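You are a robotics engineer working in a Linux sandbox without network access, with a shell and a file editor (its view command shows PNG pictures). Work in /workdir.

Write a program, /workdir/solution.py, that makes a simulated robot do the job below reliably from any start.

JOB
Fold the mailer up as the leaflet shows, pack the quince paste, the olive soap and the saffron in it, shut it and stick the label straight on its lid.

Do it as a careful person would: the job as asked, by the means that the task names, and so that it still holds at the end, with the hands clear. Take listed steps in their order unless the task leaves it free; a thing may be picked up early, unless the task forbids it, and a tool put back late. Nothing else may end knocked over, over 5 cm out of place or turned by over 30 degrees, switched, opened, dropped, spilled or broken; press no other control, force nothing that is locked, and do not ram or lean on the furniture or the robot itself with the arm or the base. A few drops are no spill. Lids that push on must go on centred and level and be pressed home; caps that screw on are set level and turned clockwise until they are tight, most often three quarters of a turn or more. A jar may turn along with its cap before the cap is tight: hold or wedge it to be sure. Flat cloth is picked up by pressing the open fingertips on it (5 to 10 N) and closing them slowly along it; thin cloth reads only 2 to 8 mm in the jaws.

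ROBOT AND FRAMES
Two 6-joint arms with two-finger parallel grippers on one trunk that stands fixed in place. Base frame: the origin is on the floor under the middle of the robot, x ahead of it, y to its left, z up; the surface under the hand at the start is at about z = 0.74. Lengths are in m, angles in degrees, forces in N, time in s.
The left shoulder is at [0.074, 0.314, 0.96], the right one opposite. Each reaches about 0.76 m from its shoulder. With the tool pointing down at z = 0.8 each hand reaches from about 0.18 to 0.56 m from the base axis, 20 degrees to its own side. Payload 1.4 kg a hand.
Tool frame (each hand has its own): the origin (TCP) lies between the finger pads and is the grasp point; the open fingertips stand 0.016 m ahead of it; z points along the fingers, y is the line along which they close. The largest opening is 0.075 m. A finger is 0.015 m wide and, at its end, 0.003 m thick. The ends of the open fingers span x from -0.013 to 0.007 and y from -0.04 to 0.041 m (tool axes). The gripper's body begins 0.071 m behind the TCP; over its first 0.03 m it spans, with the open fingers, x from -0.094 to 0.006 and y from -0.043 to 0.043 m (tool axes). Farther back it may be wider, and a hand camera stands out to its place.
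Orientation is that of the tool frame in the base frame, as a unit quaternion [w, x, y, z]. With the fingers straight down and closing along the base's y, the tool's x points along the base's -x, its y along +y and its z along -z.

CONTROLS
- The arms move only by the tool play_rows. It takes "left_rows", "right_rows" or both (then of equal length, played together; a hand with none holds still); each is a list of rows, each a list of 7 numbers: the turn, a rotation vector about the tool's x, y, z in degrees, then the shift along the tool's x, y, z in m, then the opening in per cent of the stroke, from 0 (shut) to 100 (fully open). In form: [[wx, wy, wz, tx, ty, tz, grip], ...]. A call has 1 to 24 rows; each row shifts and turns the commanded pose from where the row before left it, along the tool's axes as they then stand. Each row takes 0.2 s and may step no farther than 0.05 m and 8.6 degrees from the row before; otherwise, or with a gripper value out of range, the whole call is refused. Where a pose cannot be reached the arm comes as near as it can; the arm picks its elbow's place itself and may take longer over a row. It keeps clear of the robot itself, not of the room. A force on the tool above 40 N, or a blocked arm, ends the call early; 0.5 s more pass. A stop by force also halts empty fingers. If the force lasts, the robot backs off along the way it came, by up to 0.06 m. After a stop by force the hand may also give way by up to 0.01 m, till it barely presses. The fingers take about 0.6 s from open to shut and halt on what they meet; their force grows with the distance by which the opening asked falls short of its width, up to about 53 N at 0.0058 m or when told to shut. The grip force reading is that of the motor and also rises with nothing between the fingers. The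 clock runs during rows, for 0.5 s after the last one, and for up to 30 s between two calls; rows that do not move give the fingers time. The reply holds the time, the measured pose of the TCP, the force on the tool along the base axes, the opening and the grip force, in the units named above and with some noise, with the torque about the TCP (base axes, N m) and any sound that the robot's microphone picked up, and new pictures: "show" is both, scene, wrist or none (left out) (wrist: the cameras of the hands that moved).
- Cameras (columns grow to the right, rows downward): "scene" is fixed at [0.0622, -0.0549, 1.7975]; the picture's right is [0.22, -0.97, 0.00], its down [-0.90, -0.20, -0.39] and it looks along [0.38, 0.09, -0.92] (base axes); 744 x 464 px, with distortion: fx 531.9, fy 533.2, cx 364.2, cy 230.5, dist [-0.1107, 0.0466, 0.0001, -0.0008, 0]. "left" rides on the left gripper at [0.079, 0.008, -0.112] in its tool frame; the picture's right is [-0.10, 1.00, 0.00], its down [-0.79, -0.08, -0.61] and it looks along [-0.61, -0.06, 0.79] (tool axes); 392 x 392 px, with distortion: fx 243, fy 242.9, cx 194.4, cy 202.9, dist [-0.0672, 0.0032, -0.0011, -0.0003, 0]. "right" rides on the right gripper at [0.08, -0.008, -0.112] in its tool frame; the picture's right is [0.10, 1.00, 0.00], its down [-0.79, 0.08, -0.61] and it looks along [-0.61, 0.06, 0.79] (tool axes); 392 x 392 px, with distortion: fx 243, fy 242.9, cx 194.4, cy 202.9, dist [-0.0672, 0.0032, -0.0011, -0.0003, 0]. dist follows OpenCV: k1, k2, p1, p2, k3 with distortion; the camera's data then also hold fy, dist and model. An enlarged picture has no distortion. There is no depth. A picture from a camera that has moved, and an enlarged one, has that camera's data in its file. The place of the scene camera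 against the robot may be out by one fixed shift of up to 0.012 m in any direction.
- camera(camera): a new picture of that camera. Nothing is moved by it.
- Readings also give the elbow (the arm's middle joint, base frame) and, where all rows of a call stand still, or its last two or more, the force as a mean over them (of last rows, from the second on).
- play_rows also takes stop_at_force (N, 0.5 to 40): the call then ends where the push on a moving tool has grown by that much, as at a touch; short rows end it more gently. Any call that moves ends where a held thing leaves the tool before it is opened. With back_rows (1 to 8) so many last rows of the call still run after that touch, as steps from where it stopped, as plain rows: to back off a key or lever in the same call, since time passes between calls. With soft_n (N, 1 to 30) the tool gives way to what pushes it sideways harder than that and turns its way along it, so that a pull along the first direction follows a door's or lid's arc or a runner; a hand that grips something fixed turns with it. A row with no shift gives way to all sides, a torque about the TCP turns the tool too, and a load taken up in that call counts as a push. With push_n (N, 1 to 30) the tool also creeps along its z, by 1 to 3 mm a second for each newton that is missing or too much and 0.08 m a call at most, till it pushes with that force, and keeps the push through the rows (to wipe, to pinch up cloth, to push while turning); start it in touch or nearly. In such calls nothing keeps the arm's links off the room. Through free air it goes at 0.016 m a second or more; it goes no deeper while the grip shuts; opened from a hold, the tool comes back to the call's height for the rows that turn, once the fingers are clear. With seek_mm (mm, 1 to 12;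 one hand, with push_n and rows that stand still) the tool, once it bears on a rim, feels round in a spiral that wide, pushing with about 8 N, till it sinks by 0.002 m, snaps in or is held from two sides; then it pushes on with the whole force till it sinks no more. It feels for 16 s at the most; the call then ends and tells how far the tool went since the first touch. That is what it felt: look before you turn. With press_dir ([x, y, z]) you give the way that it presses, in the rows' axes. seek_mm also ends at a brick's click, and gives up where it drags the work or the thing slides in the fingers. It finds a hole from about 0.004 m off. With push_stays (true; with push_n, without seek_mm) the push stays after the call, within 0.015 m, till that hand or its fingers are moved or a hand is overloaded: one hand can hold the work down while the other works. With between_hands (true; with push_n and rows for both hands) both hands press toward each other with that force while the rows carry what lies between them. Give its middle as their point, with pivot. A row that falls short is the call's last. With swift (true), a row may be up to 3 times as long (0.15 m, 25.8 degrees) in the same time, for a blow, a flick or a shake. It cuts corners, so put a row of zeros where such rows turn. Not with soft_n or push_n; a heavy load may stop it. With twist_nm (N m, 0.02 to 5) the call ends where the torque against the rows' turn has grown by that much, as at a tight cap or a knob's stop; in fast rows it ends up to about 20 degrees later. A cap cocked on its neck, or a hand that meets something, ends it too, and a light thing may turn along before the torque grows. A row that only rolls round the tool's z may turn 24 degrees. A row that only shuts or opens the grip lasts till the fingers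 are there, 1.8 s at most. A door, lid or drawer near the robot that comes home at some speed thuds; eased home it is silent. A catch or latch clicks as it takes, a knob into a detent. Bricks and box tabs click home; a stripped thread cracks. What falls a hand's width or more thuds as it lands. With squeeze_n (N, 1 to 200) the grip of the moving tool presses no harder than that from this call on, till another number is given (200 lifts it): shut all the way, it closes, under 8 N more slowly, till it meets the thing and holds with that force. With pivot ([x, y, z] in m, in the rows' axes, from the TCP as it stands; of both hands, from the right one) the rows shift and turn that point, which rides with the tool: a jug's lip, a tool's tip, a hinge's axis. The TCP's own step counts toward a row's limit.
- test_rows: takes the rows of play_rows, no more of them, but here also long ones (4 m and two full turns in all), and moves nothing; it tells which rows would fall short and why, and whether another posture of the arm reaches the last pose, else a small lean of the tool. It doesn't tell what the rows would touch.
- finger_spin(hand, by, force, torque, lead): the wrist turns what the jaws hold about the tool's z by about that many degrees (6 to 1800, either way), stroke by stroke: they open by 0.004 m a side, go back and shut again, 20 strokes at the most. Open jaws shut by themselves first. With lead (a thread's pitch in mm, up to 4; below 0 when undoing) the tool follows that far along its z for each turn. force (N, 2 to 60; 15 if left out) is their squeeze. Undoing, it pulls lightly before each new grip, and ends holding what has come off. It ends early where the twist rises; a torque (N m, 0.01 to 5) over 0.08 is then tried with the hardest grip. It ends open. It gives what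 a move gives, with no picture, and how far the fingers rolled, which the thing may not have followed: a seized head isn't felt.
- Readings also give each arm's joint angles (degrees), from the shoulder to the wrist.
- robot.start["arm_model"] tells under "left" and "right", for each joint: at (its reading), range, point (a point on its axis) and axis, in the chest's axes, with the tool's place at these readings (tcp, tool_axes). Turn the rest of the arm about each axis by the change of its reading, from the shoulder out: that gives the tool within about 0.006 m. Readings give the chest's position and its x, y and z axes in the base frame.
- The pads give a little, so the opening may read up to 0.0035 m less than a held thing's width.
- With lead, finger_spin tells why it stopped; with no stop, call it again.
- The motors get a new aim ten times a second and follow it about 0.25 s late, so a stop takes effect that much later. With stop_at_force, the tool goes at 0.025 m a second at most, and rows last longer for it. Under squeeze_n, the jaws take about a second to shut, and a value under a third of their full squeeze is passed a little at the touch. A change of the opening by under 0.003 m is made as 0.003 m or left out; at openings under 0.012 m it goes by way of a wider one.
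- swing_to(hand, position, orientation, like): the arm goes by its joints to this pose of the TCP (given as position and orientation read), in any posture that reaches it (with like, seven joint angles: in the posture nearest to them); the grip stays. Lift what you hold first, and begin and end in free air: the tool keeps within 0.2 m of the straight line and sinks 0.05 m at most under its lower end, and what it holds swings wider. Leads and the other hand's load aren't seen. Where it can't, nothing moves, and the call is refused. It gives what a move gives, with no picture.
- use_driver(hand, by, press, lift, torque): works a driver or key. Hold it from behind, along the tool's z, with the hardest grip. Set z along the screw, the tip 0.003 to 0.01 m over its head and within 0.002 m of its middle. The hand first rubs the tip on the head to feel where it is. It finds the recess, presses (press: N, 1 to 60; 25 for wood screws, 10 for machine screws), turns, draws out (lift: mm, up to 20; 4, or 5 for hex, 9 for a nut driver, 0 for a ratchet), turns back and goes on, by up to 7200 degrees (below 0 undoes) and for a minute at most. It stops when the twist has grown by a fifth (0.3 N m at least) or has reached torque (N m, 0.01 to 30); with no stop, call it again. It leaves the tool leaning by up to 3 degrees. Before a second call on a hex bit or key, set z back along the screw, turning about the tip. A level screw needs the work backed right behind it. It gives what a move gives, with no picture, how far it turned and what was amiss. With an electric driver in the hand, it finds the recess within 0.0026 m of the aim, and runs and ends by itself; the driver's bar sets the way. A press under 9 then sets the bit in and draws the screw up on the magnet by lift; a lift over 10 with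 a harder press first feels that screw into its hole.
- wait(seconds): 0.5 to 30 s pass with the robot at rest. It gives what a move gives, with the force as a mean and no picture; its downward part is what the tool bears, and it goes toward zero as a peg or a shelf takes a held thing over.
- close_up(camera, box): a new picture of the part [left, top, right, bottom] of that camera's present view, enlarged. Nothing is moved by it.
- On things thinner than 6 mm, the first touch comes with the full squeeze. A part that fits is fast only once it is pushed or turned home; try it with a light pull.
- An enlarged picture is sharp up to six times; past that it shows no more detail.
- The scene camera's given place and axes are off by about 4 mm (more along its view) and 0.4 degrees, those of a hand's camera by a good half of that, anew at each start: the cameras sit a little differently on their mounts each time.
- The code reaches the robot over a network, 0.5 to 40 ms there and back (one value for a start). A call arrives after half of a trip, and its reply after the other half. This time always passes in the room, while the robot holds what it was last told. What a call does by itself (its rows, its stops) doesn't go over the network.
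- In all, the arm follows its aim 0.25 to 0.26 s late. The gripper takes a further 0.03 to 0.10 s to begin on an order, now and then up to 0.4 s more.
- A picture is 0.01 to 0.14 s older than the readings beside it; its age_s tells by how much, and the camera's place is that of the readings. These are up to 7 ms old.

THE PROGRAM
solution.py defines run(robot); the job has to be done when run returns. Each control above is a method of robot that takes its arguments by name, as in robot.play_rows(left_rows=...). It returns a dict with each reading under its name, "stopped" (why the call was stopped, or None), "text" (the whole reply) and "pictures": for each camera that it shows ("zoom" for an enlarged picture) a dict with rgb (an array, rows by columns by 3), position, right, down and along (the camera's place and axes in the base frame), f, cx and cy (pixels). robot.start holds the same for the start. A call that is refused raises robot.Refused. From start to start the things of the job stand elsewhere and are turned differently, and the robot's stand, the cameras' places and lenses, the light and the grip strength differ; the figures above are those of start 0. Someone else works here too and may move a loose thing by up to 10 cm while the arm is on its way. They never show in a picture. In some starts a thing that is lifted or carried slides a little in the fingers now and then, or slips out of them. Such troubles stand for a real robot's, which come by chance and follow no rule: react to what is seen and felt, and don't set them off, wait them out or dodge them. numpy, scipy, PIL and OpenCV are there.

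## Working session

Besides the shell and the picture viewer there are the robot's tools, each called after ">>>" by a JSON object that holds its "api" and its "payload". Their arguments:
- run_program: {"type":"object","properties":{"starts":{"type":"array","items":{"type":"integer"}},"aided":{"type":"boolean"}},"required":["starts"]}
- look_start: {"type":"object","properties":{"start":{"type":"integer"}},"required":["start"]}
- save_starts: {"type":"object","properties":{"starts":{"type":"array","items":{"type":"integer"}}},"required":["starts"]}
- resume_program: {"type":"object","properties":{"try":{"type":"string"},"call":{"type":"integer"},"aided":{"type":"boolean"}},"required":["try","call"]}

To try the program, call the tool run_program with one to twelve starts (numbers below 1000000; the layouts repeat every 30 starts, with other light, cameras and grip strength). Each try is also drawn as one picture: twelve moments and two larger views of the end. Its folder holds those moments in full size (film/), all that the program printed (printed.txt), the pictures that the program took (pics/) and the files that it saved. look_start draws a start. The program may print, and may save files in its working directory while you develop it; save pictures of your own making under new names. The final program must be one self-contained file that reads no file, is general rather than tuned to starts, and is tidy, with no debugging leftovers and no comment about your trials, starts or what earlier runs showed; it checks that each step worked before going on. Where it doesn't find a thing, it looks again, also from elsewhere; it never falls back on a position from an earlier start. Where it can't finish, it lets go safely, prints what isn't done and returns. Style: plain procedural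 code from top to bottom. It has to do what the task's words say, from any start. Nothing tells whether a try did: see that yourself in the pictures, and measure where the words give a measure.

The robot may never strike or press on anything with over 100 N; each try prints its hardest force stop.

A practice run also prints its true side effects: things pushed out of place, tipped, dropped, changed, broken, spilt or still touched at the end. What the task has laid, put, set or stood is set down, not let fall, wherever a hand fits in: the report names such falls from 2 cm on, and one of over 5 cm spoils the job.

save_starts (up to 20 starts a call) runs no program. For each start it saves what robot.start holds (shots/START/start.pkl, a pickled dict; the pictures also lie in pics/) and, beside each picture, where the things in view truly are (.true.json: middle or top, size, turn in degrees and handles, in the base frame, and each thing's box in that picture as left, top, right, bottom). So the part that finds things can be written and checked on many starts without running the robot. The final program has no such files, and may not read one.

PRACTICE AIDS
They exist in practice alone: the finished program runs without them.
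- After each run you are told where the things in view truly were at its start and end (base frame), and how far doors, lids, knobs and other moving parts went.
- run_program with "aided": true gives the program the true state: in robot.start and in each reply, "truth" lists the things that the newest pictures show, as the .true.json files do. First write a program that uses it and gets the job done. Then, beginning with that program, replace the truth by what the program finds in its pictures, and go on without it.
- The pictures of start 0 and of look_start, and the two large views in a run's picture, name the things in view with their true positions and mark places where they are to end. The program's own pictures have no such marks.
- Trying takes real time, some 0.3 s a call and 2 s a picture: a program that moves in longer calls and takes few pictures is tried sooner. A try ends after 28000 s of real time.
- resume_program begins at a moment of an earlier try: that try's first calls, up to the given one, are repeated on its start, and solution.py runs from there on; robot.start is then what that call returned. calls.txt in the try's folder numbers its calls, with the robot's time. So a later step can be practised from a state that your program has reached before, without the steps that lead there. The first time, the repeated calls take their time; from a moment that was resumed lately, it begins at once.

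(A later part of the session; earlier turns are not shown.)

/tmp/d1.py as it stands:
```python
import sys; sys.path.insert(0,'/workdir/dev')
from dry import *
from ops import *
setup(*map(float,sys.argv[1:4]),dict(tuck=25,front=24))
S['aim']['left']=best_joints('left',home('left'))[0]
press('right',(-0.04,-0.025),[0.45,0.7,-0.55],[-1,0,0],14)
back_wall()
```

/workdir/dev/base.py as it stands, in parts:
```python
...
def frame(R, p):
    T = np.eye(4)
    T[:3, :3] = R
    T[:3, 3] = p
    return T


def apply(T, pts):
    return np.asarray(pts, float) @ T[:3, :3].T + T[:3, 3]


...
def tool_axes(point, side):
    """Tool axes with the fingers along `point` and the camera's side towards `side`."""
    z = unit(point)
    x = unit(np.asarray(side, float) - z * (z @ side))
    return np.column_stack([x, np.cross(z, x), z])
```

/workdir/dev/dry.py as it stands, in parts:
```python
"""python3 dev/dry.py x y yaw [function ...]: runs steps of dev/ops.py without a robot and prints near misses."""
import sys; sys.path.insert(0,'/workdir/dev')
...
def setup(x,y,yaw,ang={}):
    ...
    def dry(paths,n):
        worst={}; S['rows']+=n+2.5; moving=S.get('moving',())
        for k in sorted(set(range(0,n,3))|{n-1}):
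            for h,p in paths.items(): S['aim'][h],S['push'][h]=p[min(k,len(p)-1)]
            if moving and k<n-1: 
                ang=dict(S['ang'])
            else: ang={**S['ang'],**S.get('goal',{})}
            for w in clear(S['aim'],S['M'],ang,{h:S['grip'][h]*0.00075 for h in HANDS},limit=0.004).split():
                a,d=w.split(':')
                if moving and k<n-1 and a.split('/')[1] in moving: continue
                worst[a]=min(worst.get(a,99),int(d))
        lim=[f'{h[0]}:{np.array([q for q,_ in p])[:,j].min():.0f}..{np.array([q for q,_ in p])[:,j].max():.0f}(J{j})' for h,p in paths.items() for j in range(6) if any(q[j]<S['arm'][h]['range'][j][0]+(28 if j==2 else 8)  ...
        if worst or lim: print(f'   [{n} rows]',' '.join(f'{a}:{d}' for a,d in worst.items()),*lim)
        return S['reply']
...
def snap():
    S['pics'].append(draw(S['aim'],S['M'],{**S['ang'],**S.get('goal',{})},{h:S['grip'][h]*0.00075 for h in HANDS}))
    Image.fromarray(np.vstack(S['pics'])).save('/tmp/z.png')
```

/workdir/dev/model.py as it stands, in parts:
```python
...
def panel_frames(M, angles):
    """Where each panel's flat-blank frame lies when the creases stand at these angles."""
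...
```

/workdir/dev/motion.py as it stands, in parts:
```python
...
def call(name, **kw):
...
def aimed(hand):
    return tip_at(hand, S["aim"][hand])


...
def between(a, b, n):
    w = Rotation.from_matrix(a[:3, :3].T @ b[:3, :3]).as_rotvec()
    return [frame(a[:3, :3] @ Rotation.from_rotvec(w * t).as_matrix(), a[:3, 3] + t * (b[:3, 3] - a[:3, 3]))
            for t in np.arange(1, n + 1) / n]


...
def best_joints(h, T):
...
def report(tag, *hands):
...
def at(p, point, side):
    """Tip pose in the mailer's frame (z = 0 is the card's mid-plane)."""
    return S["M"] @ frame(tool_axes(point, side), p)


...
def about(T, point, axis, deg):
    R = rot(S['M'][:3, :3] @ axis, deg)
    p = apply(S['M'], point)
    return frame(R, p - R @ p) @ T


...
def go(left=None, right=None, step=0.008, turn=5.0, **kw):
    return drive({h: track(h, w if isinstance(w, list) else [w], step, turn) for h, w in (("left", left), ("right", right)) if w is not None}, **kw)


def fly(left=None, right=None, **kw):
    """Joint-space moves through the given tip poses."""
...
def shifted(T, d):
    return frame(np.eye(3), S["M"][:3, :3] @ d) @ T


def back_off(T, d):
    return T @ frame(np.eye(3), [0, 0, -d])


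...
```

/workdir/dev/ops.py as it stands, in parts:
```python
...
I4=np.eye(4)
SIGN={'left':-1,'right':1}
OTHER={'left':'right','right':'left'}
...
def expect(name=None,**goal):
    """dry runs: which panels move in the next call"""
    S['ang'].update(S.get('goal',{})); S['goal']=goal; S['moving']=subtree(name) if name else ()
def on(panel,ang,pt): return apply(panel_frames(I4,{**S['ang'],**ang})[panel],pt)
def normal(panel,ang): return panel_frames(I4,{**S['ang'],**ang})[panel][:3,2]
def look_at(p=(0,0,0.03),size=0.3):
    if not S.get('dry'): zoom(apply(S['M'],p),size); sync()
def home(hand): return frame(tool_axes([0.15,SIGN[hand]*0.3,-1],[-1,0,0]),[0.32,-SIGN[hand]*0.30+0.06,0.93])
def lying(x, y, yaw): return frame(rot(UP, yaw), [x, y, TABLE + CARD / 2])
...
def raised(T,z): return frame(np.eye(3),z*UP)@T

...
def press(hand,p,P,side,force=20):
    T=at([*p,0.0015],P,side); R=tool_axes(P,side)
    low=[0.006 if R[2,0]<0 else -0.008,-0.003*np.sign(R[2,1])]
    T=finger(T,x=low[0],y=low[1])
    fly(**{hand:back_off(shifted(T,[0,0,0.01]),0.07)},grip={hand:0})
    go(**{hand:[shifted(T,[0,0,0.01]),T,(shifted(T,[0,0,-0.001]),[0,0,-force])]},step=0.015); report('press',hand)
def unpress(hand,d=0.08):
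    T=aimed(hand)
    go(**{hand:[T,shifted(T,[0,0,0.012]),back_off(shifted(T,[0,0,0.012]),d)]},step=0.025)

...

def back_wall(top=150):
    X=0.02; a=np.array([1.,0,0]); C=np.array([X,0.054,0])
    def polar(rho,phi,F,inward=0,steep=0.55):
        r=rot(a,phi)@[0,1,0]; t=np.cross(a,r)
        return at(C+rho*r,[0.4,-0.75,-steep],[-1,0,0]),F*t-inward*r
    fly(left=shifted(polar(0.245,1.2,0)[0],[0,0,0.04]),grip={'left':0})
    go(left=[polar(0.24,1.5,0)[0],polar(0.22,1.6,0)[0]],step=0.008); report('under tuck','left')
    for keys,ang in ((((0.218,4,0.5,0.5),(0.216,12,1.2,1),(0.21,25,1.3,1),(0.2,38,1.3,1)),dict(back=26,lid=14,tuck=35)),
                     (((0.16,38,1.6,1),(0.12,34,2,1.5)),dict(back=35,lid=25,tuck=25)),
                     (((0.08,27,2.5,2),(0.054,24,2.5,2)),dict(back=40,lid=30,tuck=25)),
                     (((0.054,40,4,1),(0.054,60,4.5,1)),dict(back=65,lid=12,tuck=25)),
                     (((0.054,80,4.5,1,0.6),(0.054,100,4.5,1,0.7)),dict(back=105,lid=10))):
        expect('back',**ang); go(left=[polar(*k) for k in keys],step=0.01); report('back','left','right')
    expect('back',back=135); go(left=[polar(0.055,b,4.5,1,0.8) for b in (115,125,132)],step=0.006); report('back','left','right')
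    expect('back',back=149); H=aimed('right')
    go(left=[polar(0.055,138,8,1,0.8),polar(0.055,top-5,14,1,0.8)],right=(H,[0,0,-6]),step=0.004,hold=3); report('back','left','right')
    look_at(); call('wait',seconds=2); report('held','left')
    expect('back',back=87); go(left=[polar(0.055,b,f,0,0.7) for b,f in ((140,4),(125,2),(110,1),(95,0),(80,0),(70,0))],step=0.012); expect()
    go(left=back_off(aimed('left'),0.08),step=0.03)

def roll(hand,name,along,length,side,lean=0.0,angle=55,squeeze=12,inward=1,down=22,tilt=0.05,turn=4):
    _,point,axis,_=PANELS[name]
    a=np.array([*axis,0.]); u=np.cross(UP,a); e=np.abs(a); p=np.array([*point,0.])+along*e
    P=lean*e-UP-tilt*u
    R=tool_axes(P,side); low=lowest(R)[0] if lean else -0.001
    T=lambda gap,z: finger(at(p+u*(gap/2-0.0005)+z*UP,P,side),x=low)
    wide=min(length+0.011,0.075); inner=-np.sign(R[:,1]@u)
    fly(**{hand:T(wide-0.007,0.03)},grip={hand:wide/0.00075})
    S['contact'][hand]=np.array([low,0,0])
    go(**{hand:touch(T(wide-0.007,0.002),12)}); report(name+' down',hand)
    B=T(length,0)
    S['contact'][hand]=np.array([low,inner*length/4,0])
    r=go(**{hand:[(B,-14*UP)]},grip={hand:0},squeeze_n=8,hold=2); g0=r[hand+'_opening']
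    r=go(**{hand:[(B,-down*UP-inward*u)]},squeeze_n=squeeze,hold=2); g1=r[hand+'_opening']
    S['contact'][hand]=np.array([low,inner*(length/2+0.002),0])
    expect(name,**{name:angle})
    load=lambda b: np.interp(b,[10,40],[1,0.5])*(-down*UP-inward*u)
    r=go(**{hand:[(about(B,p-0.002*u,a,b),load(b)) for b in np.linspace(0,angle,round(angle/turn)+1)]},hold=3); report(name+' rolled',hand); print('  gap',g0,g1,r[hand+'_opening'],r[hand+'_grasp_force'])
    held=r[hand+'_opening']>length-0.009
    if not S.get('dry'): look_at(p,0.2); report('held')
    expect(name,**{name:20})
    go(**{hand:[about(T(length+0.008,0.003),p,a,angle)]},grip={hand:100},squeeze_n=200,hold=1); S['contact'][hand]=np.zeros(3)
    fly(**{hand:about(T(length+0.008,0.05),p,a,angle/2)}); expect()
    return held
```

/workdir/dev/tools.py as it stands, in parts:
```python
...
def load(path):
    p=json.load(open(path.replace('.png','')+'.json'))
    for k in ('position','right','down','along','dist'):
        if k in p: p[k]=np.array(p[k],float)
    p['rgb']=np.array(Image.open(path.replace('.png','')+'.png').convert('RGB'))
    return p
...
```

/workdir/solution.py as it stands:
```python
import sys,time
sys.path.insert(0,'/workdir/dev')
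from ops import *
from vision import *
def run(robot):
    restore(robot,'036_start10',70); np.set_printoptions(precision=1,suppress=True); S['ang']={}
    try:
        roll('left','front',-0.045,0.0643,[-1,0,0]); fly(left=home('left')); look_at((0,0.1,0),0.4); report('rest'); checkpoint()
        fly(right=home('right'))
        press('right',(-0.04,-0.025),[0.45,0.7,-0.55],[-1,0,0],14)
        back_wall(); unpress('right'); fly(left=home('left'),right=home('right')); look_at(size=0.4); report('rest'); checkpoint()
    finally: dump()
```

>>> {"api": "resume_program", "payload": {"try": "036_start10", "call": 70, "aided": true}}

```text
start 10: the program ran to its end; ended at 197 s after 29 calls; force stops 0; side effects: none; picture: runs/037_start10/film.png
truly, at the start (base frame, m): mailer middle [0.517, 0.128, 0.741], turned 13.0 degrees; quince paste middle [0.433, 0.536, 0.749], turned 103.0 degrees; mailer inside top [0.516, 0.132, 0.743], turned 13.0 degrees; olive soap middle [0.586, 0.528, 0.749], turned -175.0 degrees; saffron middle [0.407, -0.254, 0.748], turned -112.0 degrees; label middle [0.505, -0.18, 0.815], turned -90.0 degrees; mailer left inner wall middle [0.325, 0.085, 0.741], turned to 0.0 degrees (shut 90.0, open 0.0); mailer left wall top middle [0.359, 0.092, 0.741], turned to 0.0 degrees (shut 90.0, open 0.0); mailer left lid wing middle [0.376, 0.272, 0.741], turned to 0.0 degrees (shut 90.0, open 0.0); mailer left front ear middle [0.425, 0.02, 0.741], turned to -0.0 degrees (shut 90.0, open 0.0); mailer left back ear middle [0.387, 0.186, 0.741], turned to 0.0 degrees (shut 90.0, open 0.0); mailer left outer wall middle [0.394, 0.1, 0.741], turned to -0.0 degrees (shut 90.0, open 0.0); mailer lid middle [0.479, 0.295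, 0.741], turned to -0.0 degrees (shut 90.0, open 0.0); mailer tuck flap middle [0.462, 0.374, 0.741], turned to -0.0 degrees (shut 90.0, open 0.0); mailer back wall middle [0.498, 0.212, 0.741], turned to -0.0 degrees (shut 90.0, open 0.0); mailer front wall middle [0.536, 0.044, 0.741], turned to 0.0 degrees (shut 90.0, open 0.0)
truly, at the end (base frame, m): mailer middle [0.407, 0.006, 0.741], turned -6.0 degrees; quince paste middle [0.433, 0.536, 0.749], turned 103.0 degrees; mailer inside top [0.408, 0.01, 0.743], turned -6.0 degrees; olive soap middle [0.586, 0.528, 0.749], turned -175.0 degrees; saffron middle [0.407, -0.254, 0.748], turned -112.0 degrees; label middle [0.505, -0.18, 0.815], turned -90.0 degrees; mailer tuck flap middle [0.424, 0.172, 0.898], turned to 25.3 degrees (shut 90.0, open 0.0); mailer left lid wing middle [0.315, 0.149, 0.826], turned to 0.1 degrees (shut 90.0, open 0.0); mailer left front ear middle [0.286, -0.068, 0.744], turned to 0.1 degrees (shut 90.0, open 0.0); mailer front wall middle [0.399, -0.08, 0.744], turned to 3.8 degrees (shut 90.0, open 0.0); mailer lid middle [0.42, 0.139, 0.826], turned to 18.4 degrees (shut 90.0, open 0.0); label feeder middle [0.546, -0.18, 0.777], turned -90.0 degrees; mailer left back ear middle [0.302, 0.095, 0.761], turned to 0.1 degrees (shut 90.0, open 0.0); mailer right front ear middle [0.512, -0.09, 0.743], turned to -0.2 degrees (shut 90.0, open 0.0); mailer left outer wall middle [0.282, 0.018, 0.742], turned to 0.5 degrees (shut 90.0, open 0.0); mailer left wall top middle [0.246, 0.022, 0.742], turned to -0.0 degrees (shut 90.0, open 0.0)
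truly, parts that move: mailer left inner wall turns from 90 (shut) to 0 (open) degrees: 0 at the start, 0 to 0 on the way, -0 at the end; mailer left wall top turns from 90 (shut) to 0 (open) degrees: 0 at the start, 0 to 0 on the way, -0 at the end; mailer left lid wing turns from 90 (shut) to 0 (open) degrees: 0 at the start, 0 to 0.1 on the way, 0.1 at the end; mailer left front ear turns from 90 (shut) to 0 (open) degrees: -0 at the start, -0 to 0.1 on the way, 0.1 at the end; mailer left back ear turns from 90 (shut) to 0 (open) degrees: 0 at the start, 0 to 0.1 on the way, 0.1 at the end; mailer left outer wall turns from 90 (shut) to 0 (open) degrees: -0 at the start, -0 to 0.8 on the way, 0.5 at the end; mailer lid turns from 90 (shut) to 0 (open) degrees: -0 at the start, -0.1 to 40 on the way, 18.4 at the end; mailer tuck flap turns from 90 (shut) to 0 (open) degrees: -0 at the start, -0 to 55.2 on the way, 25.3 at the end
72 front down |l p[-48, -89, 2] e[-2, -1, 2] F[4, -3, 16] |M [403, 40, 742] 7 t0 
75 front rolled |l p[-47, -63, 10] e[-1, 8, -18] F[0, 0, 10] |M [404, 38, 742] 7 t0 front:2
  gap 0.0645 0.0645 0.0125 0.2
76 held |M [404, 38, 742] 7 t0 front:2
80 rest |M [404, 40, 742] 7 t0 tuck:25
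checkpoint 80
83 press |r p[-37, -28, 6] e[-3, -2, 1] F[1, 2, 14] |M [404, 40, 741] 7 t0 front:2
85 under tuck |l p[20, 274, 7] e[0, 0, 1] F[2, 2, -3] |M [404, 40, 741] 7 t0 front:2 tuck:25
86 back |l p[22, 211, 126] e[2, -1, 3] F[2, 3, -1] |r p[-38, -27, 6] e[-4, -1, 1] F[1, 1, 14] |M [404, 40, 741] 7 t0 back:24 front:2 lid:14 tuck:35
87 back |l p[60, 171, 88] e[40, 18, 21] F[3, 11, 7] |r p[-35, -30, 8] e[0, -5, 3] F[0, -3, 14] |M [410, 18, 741] -4 t0 back:23 front:2 lid:15 tuck:26
88 back |l p[22, 94, 32] e[2, -9, 10] F[-2, 3, 2] |r p[-35, -31, 7] e[-1, -5, 3] F[-1, -2, 16] |M [409, 9, 741] -7 t0 back:22 front:3 lid:40 tuck:26
89 back |l p[24, 76, 54] e[4, -5, 7] F[0, 3, -5] |r p[-35, -31, 7] e[-1, -5, 3] F[-1, -3, 17] |M [409, 9, 741] -7 t0 back:45 front:3 lid:26 tuck:26
90 back |l p[20, 36, 63] e[0, -8, 9] F[-4, 3, 2] |r p[-35, -31, 7] e[-1, -5, 3] F[-1, -1, 16] |M [409, 9, 741] -7 t0 back:80 front:3 lid:21 tuck:26
91 back |l p[19, 29, 25] e[-1, 12, -16] F[-1, 6, 2] |r p[-35, -31, 7] e[-1, -5, 3] F[-1, -2, 15] |M [409, 9, 741] -7 t0 back:78 front:3 lid:20
92 back |l p[2, 27, 2] e[-18, 18, -29] F[0, 7, 11] |r p[-34, -28, 7] e[1, -3, 2] F[0, -2, 3] |M [408, 7, 741] -7 t0 back:76 front:3 lid:21
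94 held |l p[-12, 60, 2] e[-21, 14, -29] F[-1, 8, 10] |M [408, 7, 741] -7 t0 back:76 front:3 lid:21
99 rest |M [407, 6, 741] -6 t0 front:4 lid:18 tuck:25
checkpoint 99
```

```bash
cd /workdir; python3 - <<'E'
s=open('dev/ops.py').read()
a=s.index('def back_wall'); b=s.index('def roll(')
s=s[:a]+'''def back_wall(top=150):
    X=0.02; a=np.array([1.,0,0]); C=np.array([X,0.054,0])
    def polar(rho,phi,F,inward=0,steep=0.55):
        r=rot(a,phi)@[0,1,0]; t=np.cross(a,r)
        return at(C+rho*r,[0.4,-0.75,-steep],[-1,0,0]),F*t-inward*r
    fly(left=shifted(polar(0.245,1.2,0)[0],[0,0,0.04]),grip={'left':0})
    go(left=[polar(0.24,1.5,0)[0],polar(0.22,1.6,0)[0]],step=0.008); report('under tuck','left')
    for keys,ang in ((((0.218,4,0.5,0.5),(0.216,12,1.2,1,0.4),(0.21,25,1.3,1,0.25),(0.2,42,1.3,1,0.15)),dict(back=26,lid=16,tuck=35)),
                     (((0.16,42,1.6,0.5,0.15),(0.12,40,2,0.5,0.15)),dict(back=28,lid=20,tuck=25)),
                     (((0.08,36,2.5,1,0.17),(0.054,31,3,1,0.22)),dict(back=34,lid=16,tuck=25)),
                     (((0.054,45,4,1,0.22),(0.054,60,4.5,1,0.3)),dict(back=65,lid=5,tuck=25)),
                     (((0.054,80,4.5,1,0.4),(0.054,100,4.5,1,0.55)),dict(back=105,lid=5))):
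        expect('back',**ang); go(left=[polar(*k) for k in keys],step=0.01); report('back','left','right')
    expect('back',back=135); go(left=[polar(0.055,b,4.5,1,0.8) for b in (115,125,132)],step=0.006); report('back','left','right')
    expect('back',back=149); H=aimed('right')
    go(left=[polar(0.055,138,8,1,0.8),polar(0.055,top-5,14,1,0.8)],right=(H,[0,0,-6]),step=0.004,hold=3); report('back','left','right')
    look_at(); call('wait',seconds=2); report('held','left')
    expect('back',back=87); go(left=[polar(0.055,b,f,0,0.7) for b,f in ((140,4),(125,2),(110,1),(95,0),(80,0),(70,0))],step=0.012); expect()
    go(left=back_off(aimed('left'),0.08),step=0.03)

'''+s[b:]
s=s.replace('''    r=go(**{hand:[(about(B,p-0.002*u,a,b),load(b)) for b in np.linspace(0,angle,round(angle/turn)+1)]},hold=3);''','''    go(**{hand:[(about(B,p-0.002*u,a,b),load(b)) for b in (0,3,6,9,12,14)]})
    r=go(**{hand:[(about(B,p-0.002*u,a,b),load(b)) for b in (14,14,17,20,23,26,30,*np.linspace(35,angle,4))]},squeeze_n=18,hold=3);''').replace("np.interp(b,[10,40],[1,0.5])","np.interp(b,[20,45],[1,0.55])")
open('dev/ops.py','w').write(s)
E
sed -i 's/\[0.45,0.7,-0.55\]/[0.45,0.7,-0.63]/; s/(-0.04,-0.025)/(-0.04,-0.03)/' /tmp/d1.py solution.py; python3 /tmp/d1.py 0.414 0.04 7;  python3 /tmp/d1.py 0.41 0.09 0 | grep -v '^--'
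```

```text
   [8 rows] r.body/front:0
-- press
   [6 rows] r.body/front:0
   [8 rows] r.body/front:0
-- under tuck
   [17 rows] r.body/front:0
-- back
   [10 rows] r.body/front:0 l.tip1/lid:-3 l.tip-1/lid:-3
-- back
   [8 rows] r.body/front:0 l.tip-1/back:-3 l.body/lid:3 l:-84..-79(J3)
-- back
   [4 rows] r.body/front:0 l:-80..-67(J3)
-- back
   [4 rows] r.body/front:0
-- back
   [7 rows] r.body/front:0 r.body/tuck:-9 r.motor/tuck:-11 r.wrist/tuck:2
-- back
   [7 rows] r.body/front:0 r.fin1/lid:-10 r.fin1/tuck:-6 r.body/lid:-16 r.body/tuck:-16 r.body/wingL:-4 r.motor/tuck:-15
-- back
-- held
   [11 rows] r.body/front:0
   [3 rows] r.body/front:0
   [14 rows] r.cam/plate:19
   [8 rows] r.body/front:0
   [6 rows] r.body/front:0
   [8 rows] r.body/front:0
   [17 rows] r.body/front:0
   [10 rows] r.body/front:0 l.tip1/lid:-3 l.tip-1/lid:-3
   [8 rows] r.body/front:0 l.tip-1/back:-3 l.body/lid:3
   [4 rows] r.body/front:0
   [4 rows] r.body/front:0
   [7 rows] r.body/front:0 r.body/tuck:-9 r.motor/tuck:-11
   [7 rows] r.body/front:0 r.fin1/lid:-10 r.fin1/tuck:-6 r.body/lid:-16 r.body/tuck:-16 r.body/wingL:-4 r.motor/tuck:-15
   [11 rows] r.body/front:0
   [3 rows] r.body/front:0
```

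>>> {"api": "resume_program", "payload": {"try": "036_start10", "call": 70, "aided": true}}

```text
start 10: the program ran to its end; ended at 199 s after 30 calls; force stops 0; side effects: none; picture: runs/038_start10/film.png
truly, at the start (base frame, m): mailer middle [0.517, 0.128, 0.741], turned 13.0 degrees; quince paste middle [0.433, 0.536, 0.749], turned 103.0 degrees; mailer inside top [0.516, 0.132, 0.743], turned 13.0 degrees; olive soap middle [0.586, 0.528, 0.749], turned -175.0 degrees; saffron middle [0.407, -0.254, 0.748], turned -112.0 degrees; label middle [0.505, -0.18, 0.815], turned -90.0 degrees; mailer left inner wall middle [0.325, 0.085, 0.741], turned to 0.0 degrees (shut 90.0, open 0.0); mailer left wall top middle [0.359, 0.092, 0.741], turned to 0.0 degrees (shut 90.0, open 0.0); mailer left lid wing middle [0.376, 0.272, 0.741], turned to 0.0 degrees (shut 90.0, open 0.0); mailer left front ear middle [0.425, 0.02, 0.741], turned to -0.0 degrees (shut 90.0, open 0.0); mailer left back ear middle [0.387, 0.186, 0.741], turned to 0.0 degrees (shut 90.0, open 0.0); mailer left outer wall middle [0.394, 0.1, 0.741], turned to -0.0 degrees (shut 90.0, open 0.0); mailer lid middle [0.479, 0.295, 0.741], turned to -0.0 degrees (shut 90.0, open 0.0); mailer tuck flap middle [0.462, 0.374, 0.741], turned to -0.0 degrees (shut 90.0, open 0.0); mailer back wall middle [0.498, 0.212, 0.741], turned to -0.0 degrees (shut 90.0, open 0.0); mailer front wall middle [0.536, 0.044, 0.741], turned to 0.0 degrees (shut 90.0, open 0.0)
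truly, at the end (base frame, m): mailer middle [0.407, 0.032, 0.741], turned 3.0 degrees; quince paste middle [0.433, 0.536, 0.749], turned 103.0 degrees; mailer inside top [0.407, 0.036, 0.743], turned 3.0 degrees; olive soap middle [0.586, 0.528, 0.749], turned -175.0 degrees; saffron middle [0.407, -0.254, 0.748], turned -112.0 degrees; label middle [0.505, -0.18, 0.815], turned -90.0 degrees; mailer tuck flap middle [0.402, 0.115, 0.936], turned to 21.0 degrees (shut 90.0, open 0.0); mailer left front ear middle [0.298, -0.056, 0.754], turned to 0.0 degrees (shut 90.0, open 0.0); mailer left lid wing middle [0.297, 0.103, 0.857], turned to 0.1 degrees (shut 90.0, open 0.0); mailer lid middle [0.403, 0.109, 0.857], turned to -0.6 degrees (shut 90.0, open 0.0); mailer front wall middle [0.411, -0.051, 0.754], turned to 23.6 degrees (shut 90.0, open 0.0); label feeder middle [0.546, -0.18, 0.777], turned -90.0 degrees; mailer left back ear middle [0.29, 0.089, 0.771], turned to -7.2 degrees (shut 90.0, open 0.0); mailer right lid wing middle [0.508, 0.115, 0.857], turned to 0.0 degrees (shut 90.0, open 0.0); mailer back wall middle [0.403, 0.093, 0.774], turned to 79.0 degrees (shut 90.0, open 0.0); mailer left outer wall middle [0.281, 0.026, 0.742], turned to 0.0 degrees (shut 90.0, open 0.0)
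truly, parts that move: mailer left inner wall turns from 90 (shut) to 0 (open) degrees: 0 at the start, 0 to 0 on the way, -0 at the end; mailer left wall top turns from 90 (shut) to 0 (open) degrees: 0 at the start, 0 to 0 on the way, -0 at the end; mailer left lid wing turns from 90 (shut) to 0 (open) degrees: 0 at the start, 0 to 0.1 on the way, 0.1 at the end; mailer left front ear turns from 90 (shut) to 0 (open) degrees: -0 at the start, -0 to -0 on the way, 0 at the end; mailer left back ear turns from 90 (shut) to 0 (open) degrees: 0 at the start, -20.1 to 0 on the way, -7.2 at the end; mailer left outer wall turns from 90 (shut) to 0 (open) degrees: -0 at the start, -0 to 0.1 on the way, 0 at the end; mailer lid turns from 90 (shut) to 0 (open) degrees: -0 at the start, -8.4 to 14.3 on the way, -0.6 at the end; mailer tuck flap turns from 90 (shut) to 0 (open) degrees: -0 at the start, -0 to 35.2 on the way, 21 at the end
72 front down |l p[-48, -89, 2] e[-2, -2, 2] F[0, 1, 16] |M [403, 40, 742] 7 t0 
76 front rolled |l p[-47, -75, 32] e[-1, -3, 4] F[-1, -1, 16] |M [403, 39, 741] 7 t0 front:54
  gap 0.0647 0.0621 0.058 16.3
77 held |M [403, 39, 741] 7 t0 front:54
81 rest |M [403, 39, 742] 7 t0 tuck:25
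checkpoint 81
84 press |r p[-38, -31, 6] e[-3, -1, 2] F[2, 1, 13] |M [403, 39, 741] 7 t0 front:24
86 under tuck |l p[21, 273, 6] e[1, -1, 0] F[3, 2, -2] |M [403, 39, 741] 7 t0 front:24 tuck:25
87 back |l p[21, 202, 135] e[1, -1, 1] F[3, 3, -3] |r p[-38, -31, 7] e[-3, -1, 2] F[-1, -1, 16] |M [403, 39, 742] 7 t0 back:28 front:24 lid:14 tuck:35
88 back |l p[23, 146, 78] e[3, 0, 1] F[-2, 4, 2] |r p[-38, -30, 7] e[-4, 0, 2] F[-1, -1, 15] |M [404, 38, 742] 6 t0 back:36 front:24 lid:14 tuck:25
89 back |l p[28, 104, 35] e[8, 4, 8] F[-3, 6, 1] |r p[-37, -32, 7] e[-3, -2, 3] F[0, -3, 16] |M [406, 34, 741] 4 t0 back:36 front:24 lid:6 tuck:25
90 back |l p[28, 79, 57] e[8, -2, 10] F[2, 3, -4] |r p[-37, -32, 7] e[-2, -2, 3] F[0, -1, 16] |M [407, 33, 741] 3 t0 back:65 front:24 lid:5 tuck:25
91 back |l p[23, 36, 63] e[3, -8, 10] F[3, 2, -2] |r p[-37, -32, 7] e[-2, -2, 3] F[1, -1, 15] |M [407, 33, 741] 3 t0 back:103 front:24 lid:5
92 back |l p[19, 13, 40] e[-1, -4, -1] F[-5, 4, 4] |r p[-37, -32, 7] e[-2, -2, 3] F[1, 0, 15] |M [407, 33, 741] 3 t0 back:133 front:24 lid:5
93 back |l p[20, 7, 34] e[0, -2, 3] F[1, 8, 13] |r p[-35, -31, 7] e[0, -1, 3] F[-2, -2, 4] |M [407, 33, 741] 3 t0 back:144 bearL:-18 bearR:-18 front:24 lid:-8
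95 held |l p[15, 14, 34] e[0, -2, 2] F[0, 7, 13] |M [407, 33, 741] 3 t0 back:144 bearL:-20 bearR:-20 front:24 lid:-8
100 rest |M [407, 32, 741] 3 t0 back:79 bearL:-7 front:24 tuck:21
checkpoint 100
```

```bash
cd /workdir
cat >> dev/ops.py <<'E'

def carry(hand,grasp,goal,approach=0.05,rise=0.008,force=20):
    """Pinches a standing panel at the tip pose grasp and sets the mailer down at goal."""
    fly(**{hand:back_off(grasp,approach+0.03)},grip={hand:100})
    go(**{hand:grasp},step=0.02); r=go(**{hand:grasp},grip={hand:0},squeeze_n=force,hold=2); report('pinched',hand); print('  gap',r[hand+'_opening'])
    local=np.linalg.inv(S['M'])@grasp; way=[raised(M@local,rise) for M in [S['M']]+between(S['M'],goal,8)]
    S['carrying']=True
    go(**{hand:way+[goal@local]},step=0.015,turn=6,hold=2); S['M']=goal; S['carrying']=False; report('carried',hand)
    go(**{hand:aimed(hand)},grip={hand:70},squeeze_n=200,hold=1); go(**{hand:back_off(aimed(hand),approach+0.02)},step=0.025)

def front_wall(top=150):
    X=0.03; a=np.array([-1.,0,0]); C=np.array([X,-0.054,0])
    def polar(rho,phi,F,inward=0,steep=0.6):
        r=rot(a,phi)@[0,-1,0]; t=np.cross(a,r)
        return at(C+rho*r,[-0.55,0.6,-steep],[0.5,-0.5,0]),F*t-inward*r
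    fly(right=shifted(polar(0.085,4,0)[0],[0,0,0.05]),grip={'right':0})
    go(right=[polar(0.08,4.5,0)[0],polar(0.056,7,0)[0]],step=0.01); report('under front','right')
    for keys,ang in ((((0.054,14,1,0.5),(0.054,30,3,1),(0.054,45,4.5,1.3),(0.054,60,4.5,1.3)),dict(front=68)),
                     (((0.054,80,4.5,1.3),(0.054,100,4.5,1.3,0.7),(0.054,115,4.5,1,0.8),(0.054,130,4.5,1,0.8)),dict(front=135))):
        expect('front',**ang); go(right=[polar(*k) for k in keys],step=0.008); report('front','left','right')
    expect('front',front=149); H=aimed('left')
    go(right=[polar(0.055,138,9,1,0.8),polar(0.056,top-5,18,1,0.8)],left=(H,[0,0,-10]),step=0.004,hold=3); report('front','left','right')
    look_at(); call('wait',seconds=3); report('held','right')
    expect('front',front=87); go(right=[polar(0.055,b,f,0,0.7) for b,f in ((140,4),(125,2),(110,1),(95,0),(80,0),(65,0))],step=0.012); expect()
    go(right=shifted(aimed('right'),[0.03,-0.02,0.06]),step=0.03)
E
sed -i "s/            for w in clear(/            for w in '' if S.get('carrying') else clear(/" dev/dry.py
cat > /tmp/d1.py <<'E'
import sys; sys.path.insert(0,'/workdir/dev')
from dry import *
from ops import *
setup(0.414,0.04,3,dict(tuck=21,front=24,back=79))
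S['aim']['left']=best_joints('left',home('left'))[0]
G=at(on('tuck',{},(-0.03,0.255,0)),panel_frames(I4,S['ang'])['tuck'][:3,:3]@[0,-1,0],[-1,0,0])
carry('left',G,lying(*map(float,sys.argv[1:4])))
fly(left=at([-0.2,0,0.25],[0.3,0.1,-1],[-1,-0.5,0]))
press('left',(-0.05,0.018),[0.55,0.0,-0.8],[-1,0,0],22)
front_wall(); snap(); unpress('left')
S['ang']['front']=82
roll('left','innerL',-0.033,0.0618,[0,-1,0],lean=0.12,angle=50); snap()
roll('right','innerR',-0.033,0.0618,[0,-1,0],lean=0.12,angle=50)
E
python3 /tmp/d1.py 0.43 0.17 -85
```

```text
Traceback (most recent call last):
  File "/tmp/d1.py", line 7, in <module>
    carry('left',G,lying(*map(float,sys.argv[1:4])))
    ~~~~~^^^^^^^^^^^^^^^^^^^^^^^^^^^^^^^^^^^^^^^^^^^
  File "/workdir/dev/ops.py", line 120, in carry
    fly(**{hand:back_off(grasp,approach+0.03)},grip={hand:100})
    ~~~^^^^^^^^^^^^^^^^^^^^^^^^^^^^^^^^^^^^^^^^^^^^^^^^^^^^^^^^
  File "/workdir/dev/motion.py", line 246, in fly
    if miss > 1e-3: raise ValueError(("UNREACHABLE fly", h, miss, q.round()))
                    ^^^^^^^^^^^^^^^^^^^^^^^^^^^^^^^^^^^^^^^^^^^^^^^^^^^^^^^^^
ValueError: ('UNREACHABLE fly', 'left', np.float64(0.09915039440336303), array([31., 49., 16., 88., 98., 35.]))
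```

```bash
cd /workdir; cat > /tmp/r.py <<'E'
import sys; sys.path.insert(0,'/workdir/dev')
from dry import *
from ops import *
setup(0.4,0,0)
for z in (0.75,0.8,0.86,0.9,0.94,0.98,1.02):
    out=[]
    for lean in (-30,-15,0,15,30,45):
        ok=[]
        for d in np.arange(0.1,0.8,0.02):
            q,m=best_joints('left',frame(tool_axes([np.sin(np.radians(lean)),0,-np.cos(np.radians(lean))],[-1,0,0]),[0.06+d,0.3,z]))
            if m<1e-3 and q[2]>25 and abs(q[3])<85: ok.append(d)
        out.append(f'{lean}: {min(ok):.2f}-{max(ok):.2f}' if ok else f'{lean}: -')
    print(z,' | '.join(out))
print(S['arm']['left']['range'])
E
python3 /tmp/r.py
```

```text
0.75 -30: 0.10-0.32 | -15: 0.10-0.42 | 0: 0.10-0.48 | 15: 0.12-0.54 | 30: 0.20-0.62 | 45: 0.26-0.68
0.8 -30: 0.10-0.30 | -15: 0.10-0.40 | 0: 0.10-0.48 | 15: 0.10-0.54 | 30: 0.10-0.60 | 45: 0.24-0.68
0.86 -30: 0.10-0.26 | -15: 0.10-0.36 | 0: 0.10-0.46 | 15: 0.10-0.52 | 30: 0.10-0.60 | 45: 0.14-0.66
0.9 -30: 0.10-0.20 | -15: 0.10-0.32 | 0: 0.10-0.42 | 15: 0.10-0.50 | 30: 0.10-0.58 | 45: 0.12-0.66
0.94 -30: - | -15: 0.10-0.26 | 0: 0.10-0.38 | 15: 0.10-0.48 | 30: 0.10-0.56 | 45: 0.10-0.64
0.98 -30: - | -15: - | 0: 0.12-0.32 | 15: 0.10-0.46 | 30: 0.10-0.54 | 45: 0.10-0.62
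1.02 -30: - | -15: - | 0: - | 15: 0.14-0.42 | 30: 0.10-0.52 | 45: 0.10-0.60
[[-148.  173.]
 [ -88.  118.]
 [   2.  175.]
 [ -88.   88.]
 [   2.  178.]
 [-118.  118.]]
```

```bash
cd /workdir; sed -i "s/G=at(on('tuck',{},(-0.03,0.255,0)),panel_frames(I4,S\['ang'\])\['tuck'\]\[:3,:3\]@\[0,-1,0\],\[-1,0,0\])/G=at(on('tuck',{},(-0.035,0.243,0)),panel_frames(I4,S['ang'])['tuck'][:3,:3]@[1,-1,0],[-1,0,0])/" /tmp/d1.py; python3 /tmp/d1.py 0.43 0.17 -85
```

```text
-- pinched
  gap 0.0749
-- carried
   [6 rows]  l:74..84(J3)
-- press
   [17 rows] r.cam/plate:11
   [8 rows] r.cam/plate:18 r.motor/plate:13 r.cam/table:-9 r.wrist/plate:16 r.tip1/front:-2 r.tip-1/front:-4
-- under front
   [7 rows] r.cam/table:-3
-- front
   [10 rows] ARMS.body/fin1:28
-- front
   [7 rows] ARMS.body/body:25
-- front
-- held
   [12 rows] ARMS.body/body:28 ARMS.body/fin1:30
-- innerL down
   [6 rows] l.tip1/innerL:-4 l.tip-1/innerL:-3
-- innerL rolled
  gap 0.0749 0.0749 0.0749 0.0
-- innerR down
   [6 rows] r.tip1/innerR:-3 r.tip-1/innerR:-4Traceback (most recent call last):
  File "/tmp/d1.py", line 13, in <module>
    roll('right','innerR',-0.033,0.0618,[0,-1,0],lean=0.12,angle=50)
    ~~~~^^^^^^^^^^^^^^^^^^^^^^^^^^^^^^^^^^^^^^^^^^^^^^^^^^^^^^^^^^^^
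  File "/workdir/dev/ops.py", line 110, in roll
    r=go(**{hand:[(about(B,p-0.002*u,a,b),load(b)) for b in (14,14,17,20,23,26,30,*np.linspace(35,angle,4))]},squeeze_n=18,hold=3); report(name+' rolled',hand); print('  gap',g0,g1,r[hand+'_opening'],r[hand+'_grasp_force'])
  File "/workdir/dev/motion.py", line 234, in go
    return drive({h: track(h, w if isinstance(w, list) else [w], step, turn) for h, w in (("left", left), ("right", right)) if w is not None}, **kw)
                     ~~~~~^^^^^^^^^^^^^^^^^^^^^^^^^^^^^^^^^^^^^^^^^^^^^^^^^^
  File "/workdir/dev/motion.py", line 192, in track
    raise ValueError(("UNREACHABLE", hand, round(miss, 4), q.round()))
ValueError: ('UNREACHABLE', 'right', np.float64(0.0176), array([ 44.,  85.,  15.,  88., 115.,  40.]))
```

```bash
cd /workdir; sed -i 's/\[-0.55,0.6,-steep\],\[0.5,-0.5,0\]/[-0.55,0.6,-steep],[1,0.2,0]/' dev/ops.py; sed -i "s/roll('right','innerR'/roll('left','innerR'/" /tmp/d1.py; for p in "0.42 0.2 -75" "0.43 0.21 -90"; do echo $p; python3 /tmp/d1.py $p 2>&1 | grep -v gap | tail -22; done
```

```text
0.42 0.2 -75
-- front
   [10 rows] l.wrist/tuck:4 ARMS.body/fin-1:33
-- front
   [7 rows] l.wrist/tuck:4 ARMS.body/fin-1:32 ARMS.body/body:27
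-- front
-- held
   [12 rows] l.wrist/tuck:4 ARMS.body/body:30
   [3 rows] l.wrist/tuck:4
   [7 rows] l.wrist/tuck:4
-- innerL down
   [6 rows] l.tip1/innerL:-4 l.tip-1/innerL:-3
-- innerL rolled
   [11 rows] l.body/lid:-16 l.body/tuck:-16 l.motor/tuck:-2 l.wrist/tuck:0 ARMS.cam/fin-1:5 l.body/wingR:-16 ARMS.cam/cam:-18
   [8 rows] ARMS.cam/cam:-17
-- innerR down
   [3 rows] ARMS.cam/cam:-4
   [4 rows] ARMS.cam/cam:-4
   [6 rows] ARMS.cam/cam:-4 l.tip1/innerR:-3 l.tip-1/innerR:-4
   [16 rows] ARMS.cam/cam:1 ARMS.cam/fin1:-8
-- innerR rolled
   [3 rows] ARMS.cam/fin1:-10
   [4 rows] ARMS.cam/fin1:-9 ARMS.cam/body:-10
0.43 0.21 -90
-- pinched
-- carried
   [3 rows]  l:74..88(J3)
Traceback (most recent call last):
  File "/tmp/d1.py", line 8, in <module>
    fly(left=at([-0.2,0,0.25],[0.3,0.1,-1],[-1,-0.5,0]))
    ~~~^^^^^^^^^^^^^^^^^^^^^^^^^^^^^^^^^^^^^^^^^^^^^^^^^
  File "/workdir/dev/motion.py", line 246, in fly
    if miss > 1e-3: raise ValueError(("UNREACHABLE fly", h, miss, q.round()))
                    ^^^^^^^^^^^^^^^^^^^^^^^^^^^^^^^^^^^^^^^^^^^^^^^^^^^^^^^^^
ValueError: ('UNREACHABLE fly', 'left', np.float64(0.01394040151992892), array([-19.,  29.,  60.,  88.,  72., -82.]))
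```

```bash
cd /workdir; cat >> dev/ops.py <<'E'

FINGERS=np.array([(x,y,-d) for d in np.arange(0,0.07,0.002) for x in np.linspace(0.006,-0.008-0.67*d,5) for y in np.array([-1,1])*np.interp(d,[0,0.03,0.07],[0.003,0.007,0.022])])
def against(name,ang,spot,R):
    """Tip pose whose shut fingers just touch the panel's outer face at spot, and the face's inward normal."""
    F=panel_frames(I4,{**S['ang'],**ang})[name]
    pts=FINGERS@(F[:3,:3].T@R).T+[*spot,0]; poly=np.float32(PANELS[name][3])
    depth=max(p[2] for p in pts if cv2.pointPolygonTest(poly,(p[0],p[1]),False)>=0)+CARD/2
    return S['M']@frame(R,apply(F,[*spot,-depth])),F[:3,2]
def sweep(name,spot,keys,side,step=8):
    """keys: (angle, force, pointing)"""
    rows=np.array([[a,f,*p] for a,f,p in keys],float); way=[]
    for a,b in zip(rows,rows[1:]):
        for k in np.linspace(a,b,int(abs(b[0]-a[0])/step)+2)[bool(way):]:
            T,n=against(name,{name:k[0]},spot,tool_axes(k[2:],side)); way.append((T,k[1]*n))
    return way
def standby(hand): return at([SIGN[hand]*0.24,-0.07,0.15],[-SIGN[hand]*0.4,0.15,-1],[0,-1,0])
def hold_base(hand,force=12,y=0.0):
    s=SIGN[hand]; press(hand,(s*0.045,y),[-s*0.55,0.2,-0.8],[0,-1,0],force)

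def ear(hand,wall,top=152):
    s=SIGN[hand]; name=wall[0]+'ear'+hand[0].upper(); side=[0,-1,0]
    if wall=='back':
        spot=(s*0.127,0.079); keys=[(-30,0,(-s*.7,0,-.62)),(-10,0,(-s*.7,0,-.62)),(20,2,(-s*.7,0,-.62)),(45,2.3,(-s*.7,.1,-.65)),(90,2.3,(-s*.55,.4,-.75)),(top,2.3,(-s*.4,.45,-.8))]
    else:
        spot=(s*0.127,-0.087); keys=[(-25,0,(-s*.5,.45,-.75)),(-5,0,(-s*.5,.45,-.75)),(20,2,(-s*.5,.45,-.75)),(90,2.3,(-s*.5,.25,-.8)),(top,2.3,(-s*.5,0.05,-.85))]
    way=sweep(name,spot,keys,side); T=way[0][0]
    fly(**{hand:shifted(back_off(T,0.04),[s*0.02,0,0.03])},grip={hand:0}); go(**{hand:T},step=0.02)
    for part,a in ((way[:len(way)//2],None),(way[len(way)//2:],top)):
        expect(name,**{name:a or 70}); go(**{hand:part},step=0.01); report(name,*HANDS)
    call('wait',seconds=3); look_at(); report('held',hand)
    expect(name,**{name:88}); go(**{hand:sweep(name,spot,[keys[-1],(110,0.5,keys[-2][2]),(65,0,keys[-2][2])],side,15)},step=0.015); expect()
    go(**{hand:back_off(aimed(hand),0.06)},step=0.03)
E
cat > /tmp/d1.py <<'E'
import sys; sys.path.insert(0,'/workdir/dev')
from dry import *
from ops import *
setup(0.414,0.04,3,dict(tuck=21,front=24,back=79))
S['aim']['left']=best_joints('left',home('left'))[0]
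G=at(on('tuck',{},(-0.035,0.243,0)),panel_frames(I4,S['ang'])['tuck'][:3,:3]@[1,-1,0],[-1,0,0])
carry('left',G,lying(*map(float,sys.argv[1:4])))
fly(left=at([-0.2,0.03,0.2],[0.6,0.1,-.8],[-1,-0.5,0]))
press('left',(-0.05,0.018),[0.55,0.08,-0.8],[-1,0,0],22)
front_wall(); unpress('left'); fly(left=standby('left'),right=standby('right'))
S['ang']['front']=82
roll('left','innerL',-0.033,0.0618,[0,-1,0],lean=0.12,angle=50); fly(right=home('right'))
fly(left=[at([-0.1,-0.1,0.12],[0,0.1,-1],[0,-1,0]),at([0.12,-0.1,0.12],[0.1,0.1,-1],[0,-1,0])])
roll('left','innerR',-0.033,0.0618,[0,-1,0],lean=0.12,angle=50)
fly(left=[at([0.12,-0.1,0.12],[0.2,0.1,-1],[0,-1,0]),at([-0.1,-0.1,0.12],[0.2,0.1,-1],[0,-1,0])])
for h in HANDS[::-1]:
    hold_base(OTHER[h]); fly(**{h:standby(h)}); ear(h,'back'); ear(h,'front'); fly(**{h:standby(h)}); unpress(OTHER[h]); fly(**{OTHER[h]:standby(OTHER[h])})
E
python3 /tmp/d1.py 0.42 0.2 -85 2>&1 | grep -v gap
```

```text
-- pinched
-- carried
   [5 rows]  l:79..87(J3)
-- press
   [19 rows] r.body/plate:-16 r.motor/plate:-10 r.wrist/plate:2
   [8 rows] r.body/plate:-7 r.motor/plate:-25 r.wrist/plate:-19 r.fore/plate:2
-- under front
   [7 rows] r.motor/plate:-8 r.wrist/plate:-5 r.fore/plate:7
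-- front
   [10 rows] ARMS.body/fin-1:26
-- front
   [7 rows] ARMS.body/fin-1:26 ARMS.body/body:21
-- front
-- held
   [12 rows] ARMS.body/fin-1:25
-- innerL down
   [6 rows] l.tip1/innerL:-4 l.tip-1/innerL:-3
-- innerL rolled
-- innerR down
   [6 rows] l.tip1/innerR:-3 l.tip-1/innerR:-4
-- innerR rolled
   [8 rows] l.body/lid:-6 l.body/wingL:-9
-- press
   [6 rows] l.body/lid:-6 l.body/wingL:-9
Traceback (most recent call last):
  File "/tmp/d1.py", line 17, in <module>
    hold_base(OTHER[h]); fly(**{h:standby(h)}); ear(h,'back'); ear(h,'front'); fly(**{h:standby(h)}); unpress(OTHER[h]); fly(**{OTHER[h]:standby(OTHER[h])})
                                                ~~~^^^^^^^^^^
  File "/workdir/dev/ops.py", line 168, in ear
    fly(**{hand:shifted(back_off(T,0.04),[s*0.02,0,0.03])},grip={hand:0}); go(**{hand:T},step=0.02)
    ~~~^^^^^^^^^^^^^^^^^^^^^^^^^^^^^^^^^^^^^^^^^^^^^^^^^^^^^^^^^^^^^^^^^^
  File "/workdir/dev/motion.py", line 246, in fly
    if miss > 1e-3: raise ValueError(("UNREACHABLE fly", h, miss, q.round()))
                    ^^^^^^^^^^^^^^^^^^^^^^^^^^^^^^^^^^^^^^^^^^^^^^^^^^^^^^^^^
ValueError: ('UNREACHABLE fly', 'right', np.float64(0.0033901052062339236), array([22., 85., 14., 61., 45., 26.]))
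```

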